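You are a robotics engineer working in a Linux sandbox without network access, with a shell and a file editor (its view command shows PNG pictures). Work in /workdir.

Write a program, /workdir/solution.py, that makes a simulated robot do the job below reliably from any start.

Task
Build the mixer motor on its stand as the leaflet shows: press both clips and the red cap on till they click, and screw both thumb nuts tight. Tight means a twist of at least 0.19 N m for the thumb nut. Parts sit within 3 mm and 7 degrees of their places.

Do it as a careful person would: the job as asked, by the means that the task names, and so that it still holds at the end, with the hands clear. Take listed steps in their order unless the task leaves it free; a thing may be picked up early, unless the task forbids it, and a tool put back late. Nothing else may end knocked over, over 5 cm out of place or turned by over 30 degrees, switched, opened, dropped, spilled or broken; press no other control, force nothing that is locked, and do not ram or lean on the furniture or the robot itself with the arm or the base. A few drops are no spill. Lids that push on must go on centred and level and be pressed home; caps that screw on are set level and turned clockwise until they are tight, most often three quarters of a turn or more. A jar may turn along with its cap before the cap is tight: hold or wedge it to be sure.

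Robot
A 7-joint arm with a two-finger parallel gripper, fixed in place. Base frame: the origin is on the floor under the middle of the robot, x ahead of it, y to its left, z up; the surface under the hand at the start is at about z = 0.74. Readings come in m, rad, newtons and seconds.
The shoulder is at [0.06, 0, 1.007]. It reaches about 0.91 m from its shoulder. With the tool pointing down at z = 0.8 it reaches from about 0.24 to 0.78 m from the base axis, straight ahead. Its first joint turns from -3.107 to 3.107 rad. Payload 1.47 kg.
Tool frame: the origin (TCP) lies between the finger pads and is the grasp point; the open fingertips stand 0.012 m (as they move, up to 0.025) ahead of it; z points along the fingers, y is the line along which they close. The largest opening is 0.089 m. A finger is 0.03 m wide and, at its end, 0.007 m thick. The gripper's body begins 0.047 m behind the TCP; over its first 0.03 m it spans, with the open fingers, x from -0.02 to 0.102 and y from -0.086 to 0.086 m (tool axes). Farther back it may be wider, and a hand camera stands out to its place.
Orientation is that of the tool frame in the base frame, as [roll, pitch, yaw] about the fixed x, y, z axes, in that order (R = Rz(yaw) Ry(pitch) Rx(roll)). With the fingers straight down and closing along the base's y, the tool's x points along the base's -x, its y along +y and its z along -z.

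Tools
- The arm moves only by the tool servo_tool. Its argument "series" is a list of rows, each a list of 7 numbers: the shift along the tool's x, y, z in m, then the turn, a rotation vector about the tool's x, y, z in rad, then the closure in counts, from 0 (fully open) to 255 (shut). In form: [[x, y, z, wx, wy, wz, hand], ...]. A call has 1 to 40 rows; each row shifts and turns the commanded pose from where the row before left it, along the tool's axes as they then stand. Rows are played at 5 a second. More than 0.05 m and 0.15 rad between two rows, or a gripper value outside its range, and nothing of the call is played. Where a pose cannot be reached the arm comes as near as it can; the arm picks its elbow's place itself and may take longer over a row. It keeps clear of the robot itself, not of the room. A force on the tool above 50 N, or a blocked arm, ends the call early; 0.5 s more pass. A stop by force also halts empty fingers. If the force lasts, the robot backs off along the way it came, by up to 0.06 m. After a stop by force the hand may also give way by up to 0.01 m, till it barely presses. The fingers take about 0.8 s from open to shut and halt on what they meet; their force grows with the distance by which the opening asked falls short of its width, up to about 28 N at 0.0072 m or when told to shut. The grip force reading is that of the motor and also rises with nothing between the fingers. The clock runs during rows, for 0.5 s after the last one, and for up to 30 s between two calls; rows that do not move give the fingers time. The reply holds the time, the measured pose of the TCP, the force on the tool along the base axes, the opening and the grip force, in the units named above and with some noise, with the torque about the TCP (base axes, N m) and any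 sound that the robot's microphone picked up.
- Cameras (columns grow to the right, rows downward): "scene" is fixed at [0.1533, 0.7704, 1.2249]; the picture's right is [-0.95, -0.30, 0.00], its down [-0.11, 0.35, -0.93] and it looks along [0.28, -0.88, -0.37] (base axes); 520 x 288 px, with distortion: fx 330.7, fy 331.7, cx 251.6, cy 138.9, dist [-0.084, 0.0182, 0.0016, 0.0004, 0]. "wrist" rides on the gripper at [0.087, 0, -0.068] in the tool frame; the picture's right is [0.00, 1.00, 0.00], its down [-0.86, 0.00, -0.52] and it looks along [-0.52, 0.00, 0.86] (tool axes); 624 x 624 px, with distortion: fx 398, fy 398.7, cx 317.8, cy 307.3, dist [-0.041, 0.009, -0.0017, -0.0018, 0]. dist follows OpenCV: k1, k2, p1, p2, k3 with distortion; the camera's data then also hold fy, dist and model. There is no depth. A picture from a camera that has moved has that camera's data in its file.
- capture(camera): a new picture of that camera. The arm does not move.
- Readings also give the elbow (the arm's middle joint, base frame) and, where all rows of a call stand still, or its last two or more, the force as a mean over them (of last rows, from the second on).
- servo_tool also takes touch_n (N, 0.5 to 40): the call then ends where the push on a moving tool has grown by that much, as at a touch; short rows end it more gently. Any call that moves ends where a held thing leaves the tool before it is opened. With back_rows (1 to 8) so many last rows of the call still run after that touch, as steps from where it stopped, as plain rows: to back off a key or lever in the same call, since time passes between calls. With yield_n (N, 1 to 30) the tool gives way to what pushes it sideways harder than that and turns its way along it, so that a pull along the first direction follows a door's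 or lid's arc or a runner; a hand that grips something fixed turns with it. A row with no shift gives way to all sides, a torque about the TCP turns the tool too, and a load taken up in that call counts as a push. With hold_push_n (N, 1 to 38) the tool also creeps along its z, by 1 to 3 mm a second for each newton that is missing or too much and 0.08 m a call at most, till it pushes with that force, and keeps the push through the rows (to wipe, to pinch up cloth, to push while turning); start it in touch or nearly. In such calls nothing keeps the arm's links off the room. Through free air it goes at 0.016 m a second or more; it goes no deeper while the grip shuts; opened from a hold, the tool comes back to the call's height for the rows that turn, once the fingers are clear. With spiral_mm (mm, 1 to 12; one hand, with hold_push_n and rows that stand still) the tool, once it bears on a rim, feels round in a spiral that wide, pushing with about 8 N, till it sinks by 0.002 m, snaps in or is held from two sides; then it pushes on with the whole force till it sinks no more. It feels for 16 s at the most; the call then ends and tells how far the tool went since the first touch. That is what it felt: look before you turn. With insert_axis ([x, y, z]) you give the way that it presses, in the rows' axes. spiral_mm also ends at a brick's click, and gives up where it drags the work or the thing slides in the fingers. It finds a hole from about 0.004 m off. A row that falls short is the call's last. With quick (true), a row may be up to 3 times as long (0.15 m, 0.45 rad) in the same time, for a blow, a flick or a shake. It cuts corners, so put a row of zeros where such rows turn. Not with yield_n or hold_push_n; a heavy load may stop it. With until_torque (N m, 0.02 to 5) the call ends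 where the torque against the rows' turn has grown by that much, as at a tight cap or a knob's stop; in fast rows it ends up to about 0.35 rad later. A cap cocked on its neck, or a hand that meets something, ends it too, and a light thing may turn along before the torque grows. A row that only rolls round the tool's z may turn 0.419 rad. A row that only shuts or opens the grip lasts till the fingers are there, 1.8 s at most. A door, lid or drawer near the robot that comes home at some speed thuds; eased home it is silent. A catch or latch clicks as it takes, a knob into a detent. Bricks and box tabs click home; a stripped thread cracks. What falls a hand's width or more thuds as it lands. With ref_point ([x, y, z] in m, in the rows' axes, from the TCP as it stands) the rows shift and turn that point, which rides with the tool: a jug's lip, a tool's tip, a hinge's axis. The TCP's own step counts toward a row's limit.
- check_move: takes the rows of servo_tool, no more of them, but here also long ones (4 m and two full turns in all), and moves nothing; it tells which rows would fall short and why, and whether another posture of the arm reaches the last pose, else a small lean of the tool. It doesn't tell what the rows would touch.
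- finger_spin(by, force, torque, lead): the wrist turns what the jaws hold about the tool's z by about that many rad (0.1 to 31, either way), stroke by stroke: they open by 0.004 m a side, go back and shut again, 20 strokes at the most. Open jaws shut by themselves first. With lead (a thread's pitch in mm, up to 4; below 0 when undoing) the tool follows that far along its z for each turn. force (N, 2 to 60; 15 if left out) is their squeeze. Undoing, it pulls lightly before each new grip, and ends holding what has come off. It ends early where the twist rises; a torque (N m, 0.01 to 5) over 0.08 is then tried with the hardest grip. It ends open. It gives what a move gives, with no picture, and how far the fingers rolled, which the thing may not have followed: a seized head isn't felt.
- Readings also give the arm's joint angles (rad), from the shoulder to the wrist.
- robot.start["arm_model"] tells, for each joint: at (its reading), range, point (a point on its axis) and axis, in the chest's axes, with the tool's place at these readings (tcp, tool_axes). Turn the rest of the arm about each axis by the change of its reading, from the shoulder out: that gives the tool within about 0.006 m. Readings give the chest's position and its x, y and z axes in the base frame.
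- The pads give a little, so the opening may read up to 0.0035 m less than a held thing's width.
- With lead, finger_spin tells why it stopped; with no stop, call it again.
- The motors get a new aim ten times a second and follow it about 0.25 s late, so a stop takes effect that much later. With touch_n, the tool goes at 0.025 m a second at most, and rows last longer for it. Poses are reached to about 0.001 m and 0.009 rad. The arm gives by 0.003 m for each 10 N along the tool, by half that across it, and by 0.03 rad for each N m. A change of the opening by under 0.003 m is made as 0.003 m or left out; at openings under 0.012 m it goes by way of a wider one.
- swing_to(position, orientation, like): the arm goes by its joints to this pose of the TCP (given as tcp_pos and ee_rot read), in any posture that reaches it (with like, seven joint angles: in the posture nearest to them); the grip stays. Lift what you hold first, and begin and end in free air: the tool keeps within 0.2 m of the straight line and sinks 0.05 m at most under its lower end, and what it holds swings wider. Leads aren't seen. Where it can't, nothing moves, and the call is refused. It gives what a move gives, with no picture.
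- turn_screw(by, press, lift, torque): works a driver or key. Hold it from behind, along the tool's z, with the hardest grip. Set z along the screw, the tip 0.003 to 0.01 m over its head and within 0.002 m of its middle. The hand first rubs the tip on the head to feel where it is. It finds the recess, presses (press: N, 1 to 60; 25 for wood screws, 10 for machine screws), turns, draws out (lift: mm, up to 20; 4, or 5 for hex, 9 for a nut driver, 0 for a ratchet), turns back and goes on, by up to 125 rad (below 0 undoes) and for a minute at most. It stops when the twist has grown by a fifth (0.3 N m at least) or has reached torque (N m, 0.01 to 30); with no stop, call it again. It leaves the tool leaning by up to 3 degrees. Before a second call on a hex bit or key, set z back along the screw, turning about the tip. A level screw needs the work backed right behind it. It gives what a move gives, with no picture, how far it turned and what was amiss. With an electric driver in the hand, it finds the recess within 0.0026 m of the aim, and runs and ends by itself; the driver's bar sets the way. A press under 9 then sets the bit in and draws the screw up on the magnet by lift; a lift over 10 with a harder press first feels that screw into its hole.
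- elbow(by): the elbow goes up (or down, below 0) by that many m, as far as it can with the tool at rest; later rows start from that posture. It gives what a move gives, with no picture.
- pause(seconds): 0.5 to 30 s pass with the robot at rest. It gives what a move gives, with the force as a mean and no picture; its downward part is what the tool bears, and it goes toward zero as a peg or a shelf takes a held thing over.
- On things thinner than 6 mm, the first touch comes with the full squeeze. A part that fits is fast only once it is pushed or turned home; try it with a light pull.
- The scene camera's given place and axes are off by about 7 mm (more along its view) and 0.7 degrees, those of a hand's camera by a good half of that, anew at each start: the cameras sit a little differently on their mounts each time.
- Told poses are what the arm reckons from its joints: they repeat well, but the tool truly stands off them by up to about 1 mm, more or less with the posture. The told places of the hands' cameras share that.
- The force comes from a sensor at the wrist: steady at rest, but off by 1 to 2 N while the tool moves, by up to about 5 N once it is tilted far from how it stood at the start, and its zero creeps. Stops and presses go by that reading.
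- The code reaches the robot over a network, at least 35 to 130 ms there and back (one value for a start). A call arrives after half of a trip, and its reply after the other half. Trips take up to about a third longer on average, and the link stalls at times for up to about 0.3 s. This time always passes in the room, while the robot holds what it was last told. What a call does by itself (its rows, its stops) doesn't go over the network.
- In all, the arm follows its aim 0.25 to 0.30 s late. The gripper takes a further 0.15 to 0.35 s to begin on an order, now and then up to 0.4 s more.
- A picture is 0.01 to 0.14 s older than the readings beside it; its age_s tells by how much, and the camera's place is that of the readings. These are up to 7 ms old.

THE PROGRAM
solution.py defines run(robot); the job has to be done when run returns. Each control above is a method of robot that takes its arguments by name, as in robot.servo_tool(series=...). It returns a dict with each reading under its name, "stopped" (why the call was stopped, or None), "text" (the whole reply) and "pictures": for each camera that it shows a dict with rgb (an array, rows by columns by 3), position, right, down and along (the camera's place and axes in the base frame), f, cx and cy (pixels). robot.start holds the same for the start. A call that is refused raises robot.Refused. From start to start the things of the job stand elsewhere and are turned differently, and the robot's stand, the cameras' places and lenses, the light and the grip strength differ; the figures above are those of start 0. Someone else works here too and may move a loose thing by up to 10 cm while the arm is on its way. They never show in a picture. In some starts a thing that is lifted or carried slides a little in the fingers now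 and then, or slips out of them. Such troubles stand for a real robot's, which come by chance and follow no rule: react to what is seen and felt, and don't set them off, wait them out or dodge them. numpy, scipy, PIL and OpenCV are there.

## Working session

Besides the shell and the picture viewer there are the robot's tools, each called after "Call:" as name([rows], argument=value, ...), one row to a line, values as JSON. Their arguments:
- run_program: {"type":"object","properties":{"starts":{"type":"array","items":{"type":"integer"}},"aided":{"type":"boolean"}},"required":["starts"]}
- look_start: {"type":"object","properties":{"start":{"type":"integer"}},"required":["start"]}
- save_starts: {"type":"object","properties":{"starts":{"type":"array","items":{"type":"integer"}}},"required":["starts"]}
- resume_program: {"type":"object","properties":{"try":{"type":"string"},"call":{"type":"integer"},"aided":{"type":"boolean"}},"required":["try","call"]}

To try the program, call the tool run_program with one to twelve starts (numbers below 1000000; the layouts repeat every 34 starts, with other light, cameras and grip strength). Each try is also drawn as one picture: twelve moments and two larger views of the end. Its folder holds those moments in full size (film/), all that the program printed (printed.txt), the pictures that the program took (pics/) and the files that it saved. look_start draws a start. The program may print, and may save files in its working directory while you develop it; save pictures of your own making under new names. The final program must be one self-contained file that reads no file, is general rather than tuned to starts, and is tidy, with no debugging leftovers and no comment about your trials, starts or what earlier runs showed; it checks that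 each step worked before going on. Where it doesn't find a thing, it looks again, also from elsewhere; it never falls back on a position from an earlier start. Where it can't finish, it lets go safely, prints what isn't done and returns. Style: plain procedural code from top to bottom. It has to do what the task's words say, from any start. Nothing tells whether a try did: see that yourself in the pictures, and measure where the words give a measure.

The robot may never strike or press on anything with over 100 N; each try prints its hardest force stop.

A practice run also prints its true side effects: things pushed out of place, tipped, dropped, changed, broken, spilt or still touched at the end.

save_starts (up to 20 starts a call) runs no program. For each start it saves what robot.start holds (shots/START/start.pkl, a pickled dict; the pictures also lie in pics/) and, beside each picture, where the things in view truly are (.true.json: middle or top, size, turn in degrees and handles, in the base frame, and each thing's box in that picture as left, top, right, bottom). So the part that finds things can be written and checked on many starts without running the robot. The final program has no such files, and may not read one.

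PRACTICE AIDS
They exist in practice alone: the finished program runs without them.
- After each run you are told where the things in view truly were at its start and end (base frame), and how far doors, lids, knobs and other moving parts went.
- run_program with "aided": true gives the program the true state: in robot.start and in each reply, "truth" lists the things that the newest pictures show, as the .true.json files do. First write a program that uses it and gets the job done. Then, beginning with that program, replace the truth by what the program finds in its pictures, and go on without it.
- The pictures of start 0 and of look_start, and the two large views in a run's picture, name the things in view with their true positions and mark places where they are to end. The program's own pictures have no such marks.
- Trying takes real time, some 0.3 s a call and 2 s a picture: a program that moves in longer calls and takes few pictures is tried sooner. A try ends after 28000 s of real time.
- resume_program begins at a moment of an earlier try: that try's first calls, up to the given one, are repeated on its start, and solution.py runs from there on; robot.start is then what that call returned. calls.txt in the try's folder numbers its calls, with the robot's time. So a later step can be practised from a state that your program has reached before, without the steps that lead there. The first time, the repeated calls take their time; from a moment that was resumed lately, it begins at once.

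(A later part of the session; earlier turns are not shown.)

```bash
cd /workdir && cat src/30_vision.py src/45_find.py
```

```text
# ---------------------------------------------------------------- cameras and edge fitting

def make_view(picture):
    """A picture with its told camera pose and a copy prepared for finding edges."""
    axes = np.array([picture["right"], picture["down"], picture["along"]], float).T
    rgb = np.ascontiguousarray(picture["rgb"][..., :3], np.uint8)
    told = frame(np.array(picture["position"]) * 1000, Rotation.from_matrix(axes).as_matrix())
    return Record(rgb=rgb, told=told, pose=told, dist=np.array(picture.get("dist", [0] * 5), float),
                  focal=np.array([picture["f"], picture.get("fy", picture["f"])], float),
                  centre=np.array([picture["cx"], picture["cy"]], float),
                  tone=cv2.GaussianBlur(np.sqrt(rgb.astype(np.float32) + 12) * 20, (0, 0), 0.7), blockers=[], colours=None, fields={})


def project(view, points):
    C = (np.asarray(points, float) - view.pose[:3, 3]) @ view.pose[:3, :3]
    depth = np.maximum(C[..., 2], 1)
    x, y = np.clip(C[..., 0] / depth, -2, 2), np.clip(C[..., 1] / depth, -2, 2)
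    k1, k2, p1, p2, k3 = view.dist
    r = x * x + y * y
    grow = 1 + r * (k1 + r * (k2 + r * k3))
    bent = [x * grow + 2 * p1 * x * y + p2 * (r + 2 * x * x), y * grow + p1 * (r + 2 * y * y) + 2 * p2 * x * y]
    return np.stack(bent, -1) * view.focal + view.centre


def on_level(view, pixels, z):
    """Where the sight lines through pixels meet the level z."""
    K = np.array([[view.focal[0], 0, view.centre[0]], [0, view.focal[1], view.centre[1]], [0, 0, 1]])
    flat = cv2.undistortPoints(np.array(pixels, float).reshape(-1, 1, 2), K, view.dist)[:, 0]
    rays = np.c_[flat, np.ones(len(flat))] @ view.pose[:3, :3].T
    eye = view.pose[:3, 3]
    return eye + rays * ((z - eye[2]) / np.minimum(rays[:, 2], -1e-3))[:, None]


def in_picture(view, pixels, border=4):
    return np.all((pixels > border) & (pixels < np.array(view.rgb.shape[1::-1]) - 1 - border), -1)


def sample(image, pixels):
    flat = np.asarray(pixels, np.float32).reshape(-1, 2)
    padded = np.resize(flat, (-(-len(flat) // 1000) or 1, 1000, 2))
    values = cv2.remap(image, padded, None, cv2.INTER_LINEAR, borderMode=cv2.BORDER_REPLICATE)
    return values.reshape((-1,) + image.shape[2:])[:len(flat)].reshape(pixels.shape[:-1] + image.shape[2:])


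def unblocked(view, points):
    """Tells which points are in the picture and not behind the fingers or another known thing."""
    free = in_picture(view, project(view, points))
    for solids, T in view.blockers:
        back = inverse(T)
        free &= ~hidden(solids, apply(back, points), apply(back, view.pose[:3, 3]))
    return free


def seen_edges(model, T, view):
    """The model's edge points that the view shows, in the model's axes, with the edges' directions."""
    eye = apply(inverse(T), view.pose[:3, 3])
    sides = flanks(model.edged, eye, model.step)
    P, W = np.vstack([model.points, sides]), np.vstack([model.ways, np.tile(Z, (len(sides), 1))])
    keep = ~hidden(model.solids, P, eye) & (np.linalg.norm(np.cross(W, unit(eye - P)), axis=1) > 0.2)
    P, W = P[keep], W[keep]
    keep = unblocked(view, apply(T, P))
    return P[keep], W[keep]


def edge_pixels(view, T, P, W):
    pixels = project(view, apply(T, P))
    along = unit(project(view, apply(T, P + 0.2 * W)) - pixels)
    return pixels, along[:, ::-1] * [1, -1]


def nearest_edges(view, pixels, normals, reach):
    """Offset, along each normal, of the clearest edge near a pixel, and how sure that edge is."""
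    steps = np.arange(-reach - 1, reach + 1.01, 0.5)
    line = pixels[:, None] + normals[:, None] * steps[:, None]
    along = (normals[:, ::-1] * [1, -1])[:, None]
    profile = (sample(view.tone, line) + sample(view.tone, line + along) + sample(view.tone, line - along)) / 3
    slope = np.sqrt(((profile[:, 2:] - profile[:, :-2]) ** 2).mean(-1))
    left, middle, right, steps = slope[:, :-2], slope[:, 1:-1], slope[:, 2:], steps[2:-2]
    sure = middle ** 2 / (middle ** 2 + 5.0 ** 2) * ((middle >= left) & (middle > right))
    best = np.argmax(sure * middle ** 0.3 * np.exp(-0.8 * (steps / reach) ** 2), 1)
    rows = np.arange(len(best))
    a, b, c = left[rows, best], middle[rows, best], right[rows, best]
    return steps[best] + 0.25 * np.clip((a - c) / np.minimum(a - 2 * b + c, -1e-6), -1, 1), sure[rows, best]


def nudged(T, step):
    """T moved by a shift (mm) and a turn (degrees) about its own origin, both in base axes."""
    return frame(T[:3, 3] + step[:3], cv2.Rodrigues(np.radians(step[3:]))[0] @ T[:3, :3])


def edge_equations(view, T, P, W, reach):
    """How each edge pixel moves with the pose, how far it has to move, and its weight."""
    pixels, normals = edge_pixels(view, T, P, W)
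    offset, sure = nearest_edges(view, pixels, normals, reach)
    world = apply(T, P)
    by_shift = np.stack([((project(view, world + 0.1 * e) - pixels) * normals).sum(1) * 10 for e in np.eye(3)], 1)
    by_turn = np.radians(np.cross(world - T[:3, 3], by_shift))
    return np.c_[by_shift, by_turn], offset, sure


def fit(model, T, views, slack, reaches=(5, 4, 3, 2, 2), axes=None, pivot=(0, 0, 0)):
    """Moves the pose T till the model's edges lie on the pictures' edges.

    slack is the doubt in T: three shifts and three turns about the pivot, along `axes` if these are given.
    Returns the pose and the share of the edge points that found an edge.
    """
    both = np.kron(np.eye(2), np.eye(3) if axes is None else axes)
    prior = both @ np.diag(3 / np.maximum(np.array(slack, float), 1e-3) ** 2) @ both.T
    moved, match, edges = np.zeros(6), 0.0, []
    for turn, reach in enumerate(reaches):
        if turn % 2 == 0:
            edges = [(view, *seen_edges(model, T, view)) for view in views]
        found = [edge_equations(view, T @ frame(pivot), P - pivot, W, reach) for view, P, W in edges if len(P)]
        if not found:
            return T, 0.0
        J, offset, sure = (np.concatenate(column) for column in zip(*found))
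        step = np.zeros(6)
        for width in (0.6, 0.4, 0.3):
            weight = sure / (1 + ((offset - J @ step) / (width * reach)) ** 2) ** 2
            step = np.linalg.solve(J.T * weight @ J + prior, J.T * weight @ offset - prior @ moved)
        T, moved = nudged(T @ frame(pivot), step) @ inverse(frame(pivot)), moved + step
        match = np.sum(sure * np.exp(-0.5 * ((offset - J @ step) / 0.8) ** 2)) / (len(sure) + 5)
    return T, match


def edge_field(view, blur):
    """For each pixel, how clearly an edge runs there and (as a doubled angle) which way it faces."""
    if blur in view.fields:
        return view.fields[blur]
    gx, gy = (cv2.Sobel(view.tone, cv2.CV_32F, dx, 1 - dx, scale=0.125) for dx in (1, 0))
    xx, yy, xy = (gx * gx).mean(-1), (gy * gy).mean(-1), (gx * gy).mean(-1)
    field = cv2.GaussianBlur(np.dstack([xx - yy, 2 * xy]) / (xx + yy + 6.0 ** 2)[..., None], (0, 0), blur)
    return view.fields.setdefault(blur, field.view(np.complex64)[..., 0])


def sweep(model, poses, views, radius, spacing, blur=1.0, ways=(X, Y)):
    """Slides each pose along the given ways; gives its best place there, best first, as (score, pose)."""
    line = np.arange(-radius, radius + spacing / 2, spacing)
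    grid = np.array(list(itertools.product(line, repeat=len(ways)))) @ np.array(ways)
    grid = grid[np.linalg.norm(grid, axis=1) <= radius + 0.1]
    fields = [edge_field(view, blur) for view in views]
    found = []
    for T in poses:
        score, count = np.zeros(len(grid)), 20
        for view, field in zip(views, fields):
            P, W = seen_edges(model, T, view)
            if len(P) < 8:
                continue
            skip = len(P) // 120 + 1
            pixels, normals = edge_pixels(view, T, P[::skip], W[::skip])
            middle = apply(T, P.mean(0))
            at = np.rint(pixels + (project(view, middle + grid) - project(view, middle))[:, None]).astype(np.int32)
            values = field[at[..., 1].clip(0, field.shape[0] - 1), at[..., 0].clip(0, field.shape[1] - 1)]
            score += skip * (values @ (normals[:, 0] - 1j * normals[:, 1]).astype(np.complex64) ** 2).real
            count += len(P)
        found.append((score.max() / count, shifted(T, grid[score.argmax()])))
    return sorted(found, key=lambda pair: -pair[0])


def plan_view(view, image, low, high, z, cell):
    """The picture laid flat on the level z, and the place of each of its cells."""
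    x, y = np.meshgrid(np.arange(low[0], high[0], cell), np.arange(low[1], high[1], cell))
    places = np.dstack([x, y, z + 0 * x])
    pixels = project(view, places)
    return sample(image, pixels), places, in_picture(view, pixels)


def find_stand(view, shoulder):
    """Finds the stand by its bright disc, then by all of its edges."""
    x, y = np.meshgrid(np.arange(-42, 43, 2.0), np.arange(-42, 43, 2.0))
    r = np.hypot(x, y)
    disc, round_it = (r > 16) & (r < 30), (r > 34) & (r < 42)
    kernel = (disc / disc.sum() - round_it / round_it.sum()).astype(np.float32)
    below = view.pose[:2, 3]
    flat, places, valid = plan_view(view, view.tone.min(-1), below - 500, below + 500, 20, 2.0)
    glow = cv2.filter2D(flat, -1, kernel) * cv2.erode(valid.astype(np.uint8), np.ones((45, 45)))
    peaks = (glow == cv2.dilate(glow, np.ones((25, 25)))) & (glow > 10)
    best = (None, 0.0)
    for place in places[peaks][np.argsort(-glow[peaks])[:6]]:
        poses = [frame(place - 20 * Z, rot(Z, heading(place - shoulder) - 90 + yaw)) for yaw in range(-90, 90, 3)]
        T = sweep(STAND, poses, [view], 6, 1.5)[0][1]
        best = max(best, fit(STAND, T, [view], (5, 5, 2, 0, 0, 4), (3, 3, 2, 2)), key=lambda pair: pair[1])
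    return best


# ---------------------------------------------------------------- finding the parts in pictures

# Hues as the logarithms of red and of blue over green, counted from the hue of the mat.
HUES = {"ground": [(-0.02, -0.02), (0.01, 0.01), (0.1, -0.08), (0.2, -0.12), (0.29, -0.15), (0.33, -0.24)],
        "light": [(0.12, 0.09), (0.13, 0.02), (0.1, 0.18), (0.2, 0.08)],
        "brown": [(0.32, 0.02), (0.42, -0.04), (0.52, -0.13)],
        "copper": [(0.55, -0.3), (0.7, -0.55), (0.8, -0.8)],
        "brass": [(0.14, -0.3), (0.15, -0.55), (0.35, -0.6), (0.5, -1.0)],
        "red": [(0.75, 0.02), (1.0, -0.05)],
        "blue": [(-0.02, 0.33), (-0.2, 0.3), (-0.25, 0.55)],
        "dark": []}
COLOURS = list(HUES)
SURE, LIKELY = 0.54, 0.42


def mat_colour(views):
    x, y = np.meshgrid(np.arange(-100, 420, 10), np.arange(-190, 80, 10))
    P = np.c_[x.ravel(), y.ravel(), 0 * x.ravel()]
    return np.median(np.vstack([sample(v.rgb, project(v, P)[unblocked(v, P)]) for v in views]), 0)


def colour_map(job, view):
    """The number of each pixel's colour."""
    if view.colours is None:
        level = np.log((cv2.GaussianBlur(view.rgb.astype(np.float32), (0, 0), 0.9) + 10) / (job.mat + 10).astype(np.float32))
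        red, blue = level[..., 0] - level[..., 1], level[..., 2] - level[..., 1]
        line = np.arange(-128, 128) / 100
        table = np.argmin([np.min([np.hypot(line[:, None] - u, line - v) for u, v in hues], 0)
                           for hues in HUES.values() if hues], 0).astype(np.uint8)
        view.colours = table[tuple((hue * 100 + 128.5).clip(0, 255).astype(np.uint8) for hue in (red, blue))]
        grey = view.colours == COLOURS.index("light")
        shade = cv2.morphologyEx(np.ascontiguousarray(level[..., 1]), cv2.MORPH_CLOSE, np.ones((91, 91)))
        black = (view.colours == COLOURS.index("ground")) & (level[..., 1] < np.minimum(shade - 0.4, -0.9)) & (red < 0.2)
        view.colours[black | grey & (level[..., 1] < -0.15)] = COLOURS.index("dark")
    return view.colours


def coloured(numbers, names):
    return np.isin(np.arange(len(COLOURS)), [COLOURS.index(name) for name in names])[numbers]


def hull_of(solid):
    """Points whose hull encloses a solid."""
    kind, (a, b, c, d, z0, z1) = solid
    if kind == "box":
        along = [np.linspace(low, high, int((high - low) / 40) + 2) for low, high in ((a, b), (c, d), (z0, z1))]
        return np.array(list(itertools.product(*along)))
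    return np.array([(a + c * np.cos(t), b + c * np.sin(t), z) for t in np.arange(16) * np.pi / 8 for z in (z0, z1)])


def known_things(job, view, without):
    """All that is known to stand in the view, apart from the flat ground, as solids with their poses."""
    stand = [LABEL] + ([] if any(q is STAND for q in without) else STAND.solids[1:])
    return (view.hand + [(stand, np.eye(4)), (BOARD.solids[1:], job.board), (LEAFLET, job.leaflet)]
            + [(p.kind.model.solids, view.tool @ job.in_hand if p is job.held else p.pose)
               for p in job.parts if p.pose is not None and not any(p is q for q in without)])


def aimed(job, view, centre, radius, without=()):
    """A copy of the view whose blockers are the known solids near its line of sight to a ball."""
    eye, near = view.pose[:3, 3], []
    share = np.linspace(0.1, 1.6, 61)
    along, room = eye + share[:, None] * (centre - eye), radius * share + 0.013 * np.linalg.norm(centre - eye)
    for solids, T in known_things(job, view, without):
        near.append(([s for s in solids if np.any(distance_to([s], apply(inverse(T), along)) < room)], T))
    colour_map(job, view)
    return Record(**{**vars(view), "blockers": [pair for pair in near if pair[0]]})


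def best_views(job, views, centre, radius, without=(), most=3):
    """The nearest views that show a ball well."""
    ball = centre + 0.6 * radius * np.vstack([np.eye(3), -np.eye(3)[:2], np.zeros((2, 3))])
    shown = [aimed(job, v, centre, 1.3 * radius + 8, without) for v in views if in_picture(v, project(v, centre), 12)]
    worth = [unblocked(v, ball).mean() ** 2 / np.linalg.norm(v.pose[:3, 3] - centre) * (unblocked(v, ball).mean() > 0.4) for v in shown]
    return [shown[i] for i in np.argsort(worth)[::-1][:most] if worth[i] > 0]


def overlap(kind, T, views):
    """How well the part's outline covers the pixels of its colours there: from 0 to 1."""
    centre, back, both, either, telling = middle_of(kind, T), inverse(T), 0, 20, 0
    u, v = np.meshgrid(*[np.linspace(-1, 1, 35)] * 2)
    disc = np.dstack([u, v])[np.hypot(u, v) <= 1] * (kind.radius + 3)
    for view in views:
        eye = view.pose[:3, 3]
        P = centre + disc @ turn_onto(Z, centre - eye)[:, :2].T
        P = P[unblocked(view, P)]
        inside = hidden(kind.model.solids, apply(back, P + unit(P - eye) * kind.radius), apply(back, eye))
        ground = eye + (P - eye) * (eye[2] / np.maximum(eye[2] - P[:, 2:], 1))
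        plain = np.all((ground[:, :2] > MAT_LOW + 3) & (ground[:, :2] < MAT_HIGH - 3), 1) & unblocked(view, ground)
        at = np.rint(project(view, P)).astype(int)
        numbers = view.colours[at[:, 1], at[:, 0]]
        painted = coloured(numbers, kind.colours) | inside & coloured(numbers, kind.stray)
        counted = plain | inside & (kind.colours[0] not in ("dark", "light", "blue"))
        both += np.sum(painted & inside & counted)
        either += np.sum((painted | inside) & counted) + 0.2 * np.sum(inside & ~counted)
        telling += np.sum(coloured(numbers, kind.colours[:1]) & inside)
    return both / either * np.clip(telling / (0.06 * either), 0.4 * (kind is CHOKE), 1)


def likely_spots(job, kind, views, without=()):
    """Places where the views agree on a patch of the part's telling colour, the clearest first."""
    names, radius, heights = kind.spot
    cell = 2.0 if radius < 15 else 4.0
    x, y = np.meshgrid(*(np.arange(low - 20, high + 20, cell) for low, high in zip(MAT_LOW, MAT_HIGH)))
    level = job.floor[(x - MAP_LOW[0]).astype(int), (y - MAP_LOW[1]).astype(int)]
    line = np.arange(-round(1.7 * radius / cell), round(1.7 * radius / cell) + 1) * cell
    r = np.hypot(line[:, None], line)
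    inner, outer = ((part / part.sum()).astype(np.float32) for part in (r <= radius, (r > 1.25 * radius) & (r <= line[-1])))
    paints = []
    for view in views:
        paint = np.dstack([coloured(colour_map(job, view), names.split()), np.ones(view.rgb.shape[:2])]).astype(np.float32)
        for solids, T in known_things(job, view, without):
            for solid in solids if solids is not LEAFLET or kind.top < 100 else ():
                corners = np.maximum(apply(T, hull_of(solid)), (-np.inf, -np.inf, 0))
                corners = corners[(corners - view.pose[:3, 3]) @ view.pose[:3, 2] > 10]
                if len(corners):
                    cv2.fillConvexPoly(paint, cv2.convexHull(np.rint(project(view, corners)).astype(np.int32)), (0, 0))
        paints.append(paint)
    found = []
    for height in heights:
        places = np.dstack([x, y, np.where(level < 13, level, 0) + height]).astype(np.float32)
        total = np.zeros(x.shape + (2,), np.float32)
        for view, paint in zip(views, paints):
            pixels = project(view, places)
            total += sample(paint, pixels) * in_picture(view, pixels)[..., None]
        within, round_it = cv2.filter2D(total, -1, inner), cv2.filter2D(total, -1, outer)
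        glow = within[..., 0] / (within[..., 1] + 0.5) - round_it[..., 0] / (round_it[..., 1] + 0.2)
        glow[(level > places[..., 2]) | (np.abs(x) > MAT_HIGH[0] + 5) | (y < MAT_LOW[1] - 5)] = 0
        peaks = (glow == cv2.dilate(glow, (r <= radius + 4).astype(np.uint8))) & (glow > 0.06)
        found += zip(glow[peaks], places[peaks].astype(float))
    spots = []
    for _, place in sorted(found, key=lambda pair: -pair[0]):
        if all(np.linalg.norm((place - other)[:2]) > radius for other in spots):
            spots.append(place)
    return spots


def laid(job, kind, R, place):
    """The part turned by R, with its anchor over a place, lowered onto the fixtures."""
    T = frame(place - R @ kind.anchor, R)
    return shifted(T, -height_over(job.floor, apply(T, kind.skin)) * Z)


def lying_turns(kind, tilts):
    """The different ways in which a part may be turned, as it lies flat or is tilted from that."""
    step = np.clip(170 / kind.radius, 4, 15)
    kept, marks = kind.turns.setdefault(tilts, []), np.zeros((0, 3, 3))
    if kept:
        return kept
    for tilt, up in itertools.product(tilts, kind.rests[:1 if any(tilts) and kind.radius > 25 else None]):
        for side, yaw in itertools.product(range(0, 360, 15) if tilt else (0,), np.arange(0, 360, 15 if tilt else step)):
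            R = rot(rot(Z, side) @ X, tilt) @ rot(Z, yaw) @ turn_onto(up, Z)
            alike = marks[:, :, 2] @ R[:, 2] if kind.round else (np.einsum("nij,ij->n", marks, R) - 1) / 2
            if not np.any(alike > np.cos(np.radians((1.2 * step + 3 if kind.round else 24) if tilt else 0.9 * step))):
                kept.append(R)
                marks = np.concatenate([marks, [R @ S[:3, :3] for S in kind.same]])
    return kept


def settled(job, kind, T, views):
    """Fits a part near the pose T, lying flat if it nearly does. Gives a score from 0 to 1, and the pose."""
    T, match = fit(kind.model, T, views, (3, 3, 2, 12, 12, 12), (4, 3, 3, 2, 2, 2), pivot=kind.middle)
    results = [(np.sqrt(match * overlap(kind, T, views)) - 0.03, T)]
    for up, S in itertools.product(kind.rests, kind.same):
        up = S[:3, :3] @ up
        if kind.round:
            up = rot(Z, heading(T[2, :3])) @ np.array([np.hypot(up[0], up[1]), 0, up[2]])
        if between(T[:3, :3] @ up, Z) < 12:
            flat = laid(job, kind, turn_onto(T[:3, :3] @ up, Z) @ T[:3, :3], apply(T, kind.anchor))
            flat, match = fit(kind.model, flat, views, (2, 2, 0.5, 0, 0, 8), (3, 2, 2), pivot=kind.middle)
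            hollow_shows = kind is CAP and flat[2, 2] < -0.9
            results.append((np.sqrt(match * overlap(kind, flat, views)) + 0.12 * hollow_shows, flat))
            break
    return max(results, key=lambda pair: pair[0])


def pose_near(job, kind, place, views, turns, radius):
    """The best of the given turns for a part near a place, as (score, pose)."""
    poses = [laid(job, kind, R, place) for R in turns]
    poses = [T for T in poses if apply(T, kind.skin)[:, 2].min() < 23]
    tried = sweep(kind.model, poses, views, radius, 1.0 if radius < 10 else 1.5, 1.2)[:12]
    tried = sorted(tried, key=lambda pair: -pair[0] - overlap(kind, pair[1], views))
    best = []
    for _, T in tried:
        if len(best) < 3 and all(difference(kind, T, other)[1] > 20 for other in best):
            best.append(T)
    return max([settled(job, kind, T, views) for T in best] + [(0.0, None)], key=lambda pair: pair[0])


def find_fixture(model, near, views, spread):
    """Finds the board or the leaflet round its usual place by its outline."""
    shown = sorted(views, key=lambda view: -len(seen_edges(model, near, view)[0]))[:4]
    poses = [frame(near[:3, 3] + (x, y, 0), rot(Z, yaw) @ near[:3, :3]) for yaw in np.arange(-7.5, 8, 1.5)
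             for x in range(-spread, spread + 1, 25) for y in (-25, 0, 25)]
    fits = [fit(model, T, shown, (5, 5, 0.5, 0, 0, 2)) for _, T in sweep(model, poses, shown, 18, 2, 1.5)[:4]]
    return max(fits, key=lambda pair: pair[1])[0]


def best_pose(job, part, place, views, radius):
    """The part's pose near a place: lying flat, or else leaning on something. Gives (score, pose)."""
    kind = part.kind
    shown = best_views(job, views, place, kind.radius, [part])
    if not shown:
        return 0.0, None
    turns, best = lying_turns(kind, (0,)), (0.0, None)
    for some in ([R for R in turns if R[2, 2] > 0.99], [R for R in turns if R[2, 2] <= 0.99]) if kind.radius > 25 else [turns]:
        if best[0] < SURE + 0.05:
            best = max(best, pose_near(job, kind, place, shown, some, radius), key=lambda pair: pair[0])
    i, j = (place[:2] - MAP_LOW).astype(int)
    reach = int(kind.radius + 4)
    uneven = np.ptp(job.floor[i - reach:i + reach, j - reach:j + reach]) > 2
    if (best[0] > 0.25 or kind is ARMATURE) and best[0] < (0.8 if uneven else SURE):
        best = max(best, pose_near(job, kind, place, shown, lying_turns(kind, (22, 43)), radius), key=lambda pair: pair[0])
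    return best


def stands_free(job, part, T):
    """Tells whether a part at T would be neither in nor under another known part."""
    others = [(p.kind, p.pose) for p in job.parts if p.pose is not None and p is not part and p is not job.held]
    mine = apply(T, part.kind.skin[::3])
    return all(np.linalg.norm(middle_of(part.kind, T) - middle_of(kind, other)) > 0.4 * min(kind.radius, part.kind.radius)
               and np.mean(hidden(kind.model.solids, apply(inverse(other), mine), apply(inverse(other), T[:3, 3] + 9999 * Z))) < 0.3
               for kind, other in others)


def find_parts(job, views, least):
    """Looks in the views for all parts whose place is not known. Gives the places that fell short of the least score."""
    doubtful = []
    for kind in KINDS:
        missing = [part for part in job.parts if part.kind is kind and part.pose is None]
        found = []
        for place in likely_spots(job, kind, views)[:len(missing) + 4] if missing else ():
            found.append(best_pose(job, missing[0], place, views, 0.3 * kind.spot[1] + 5))
            if sum(score > SURE for score, _ in found) >= len(missing):
                break
        if missing: say(job, "find", kind.name, np.array([score for score, _ in found]), [middle_of(kind, T).round().tolist() for s, T in found if s > 0.4])  #dev
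        for score, T in sorted(found, key=lambda pair: -pair[0])[:len(missing) + 1]:
            if missing and score > 0.25 and stands_free(job, missing[0], T):
                if score > least:
                    part = missing.pop(0)
                    part.pose, part.sure = T, 0.02
                    if kind is BRUSH and abs(T[2, 1]) > 0.7:
                        part.pose = T @ BRUSH_ON_END
                else:
                    doubtful.append(middle_of(kind, T))
    return doubtful


def forget_moved(job, views):
    """Forgets the place of each loose part that the views should show there, but don't."""
    for part in job.parts:
        if part.pose is not None and not part.fitted and part is not job.held:
            shown = best_views(job, views, middle_of(part.kind, part.pose), part.kind.radius, [part])
            if shown and settled(job, part.kind, sweep(part.kind.model, [part.pose], shown, 2, 1)[0][1], shown)[0] < 0.3:
                say(job, "forget", part.kind.name)  #dev
                part.pose = None
```

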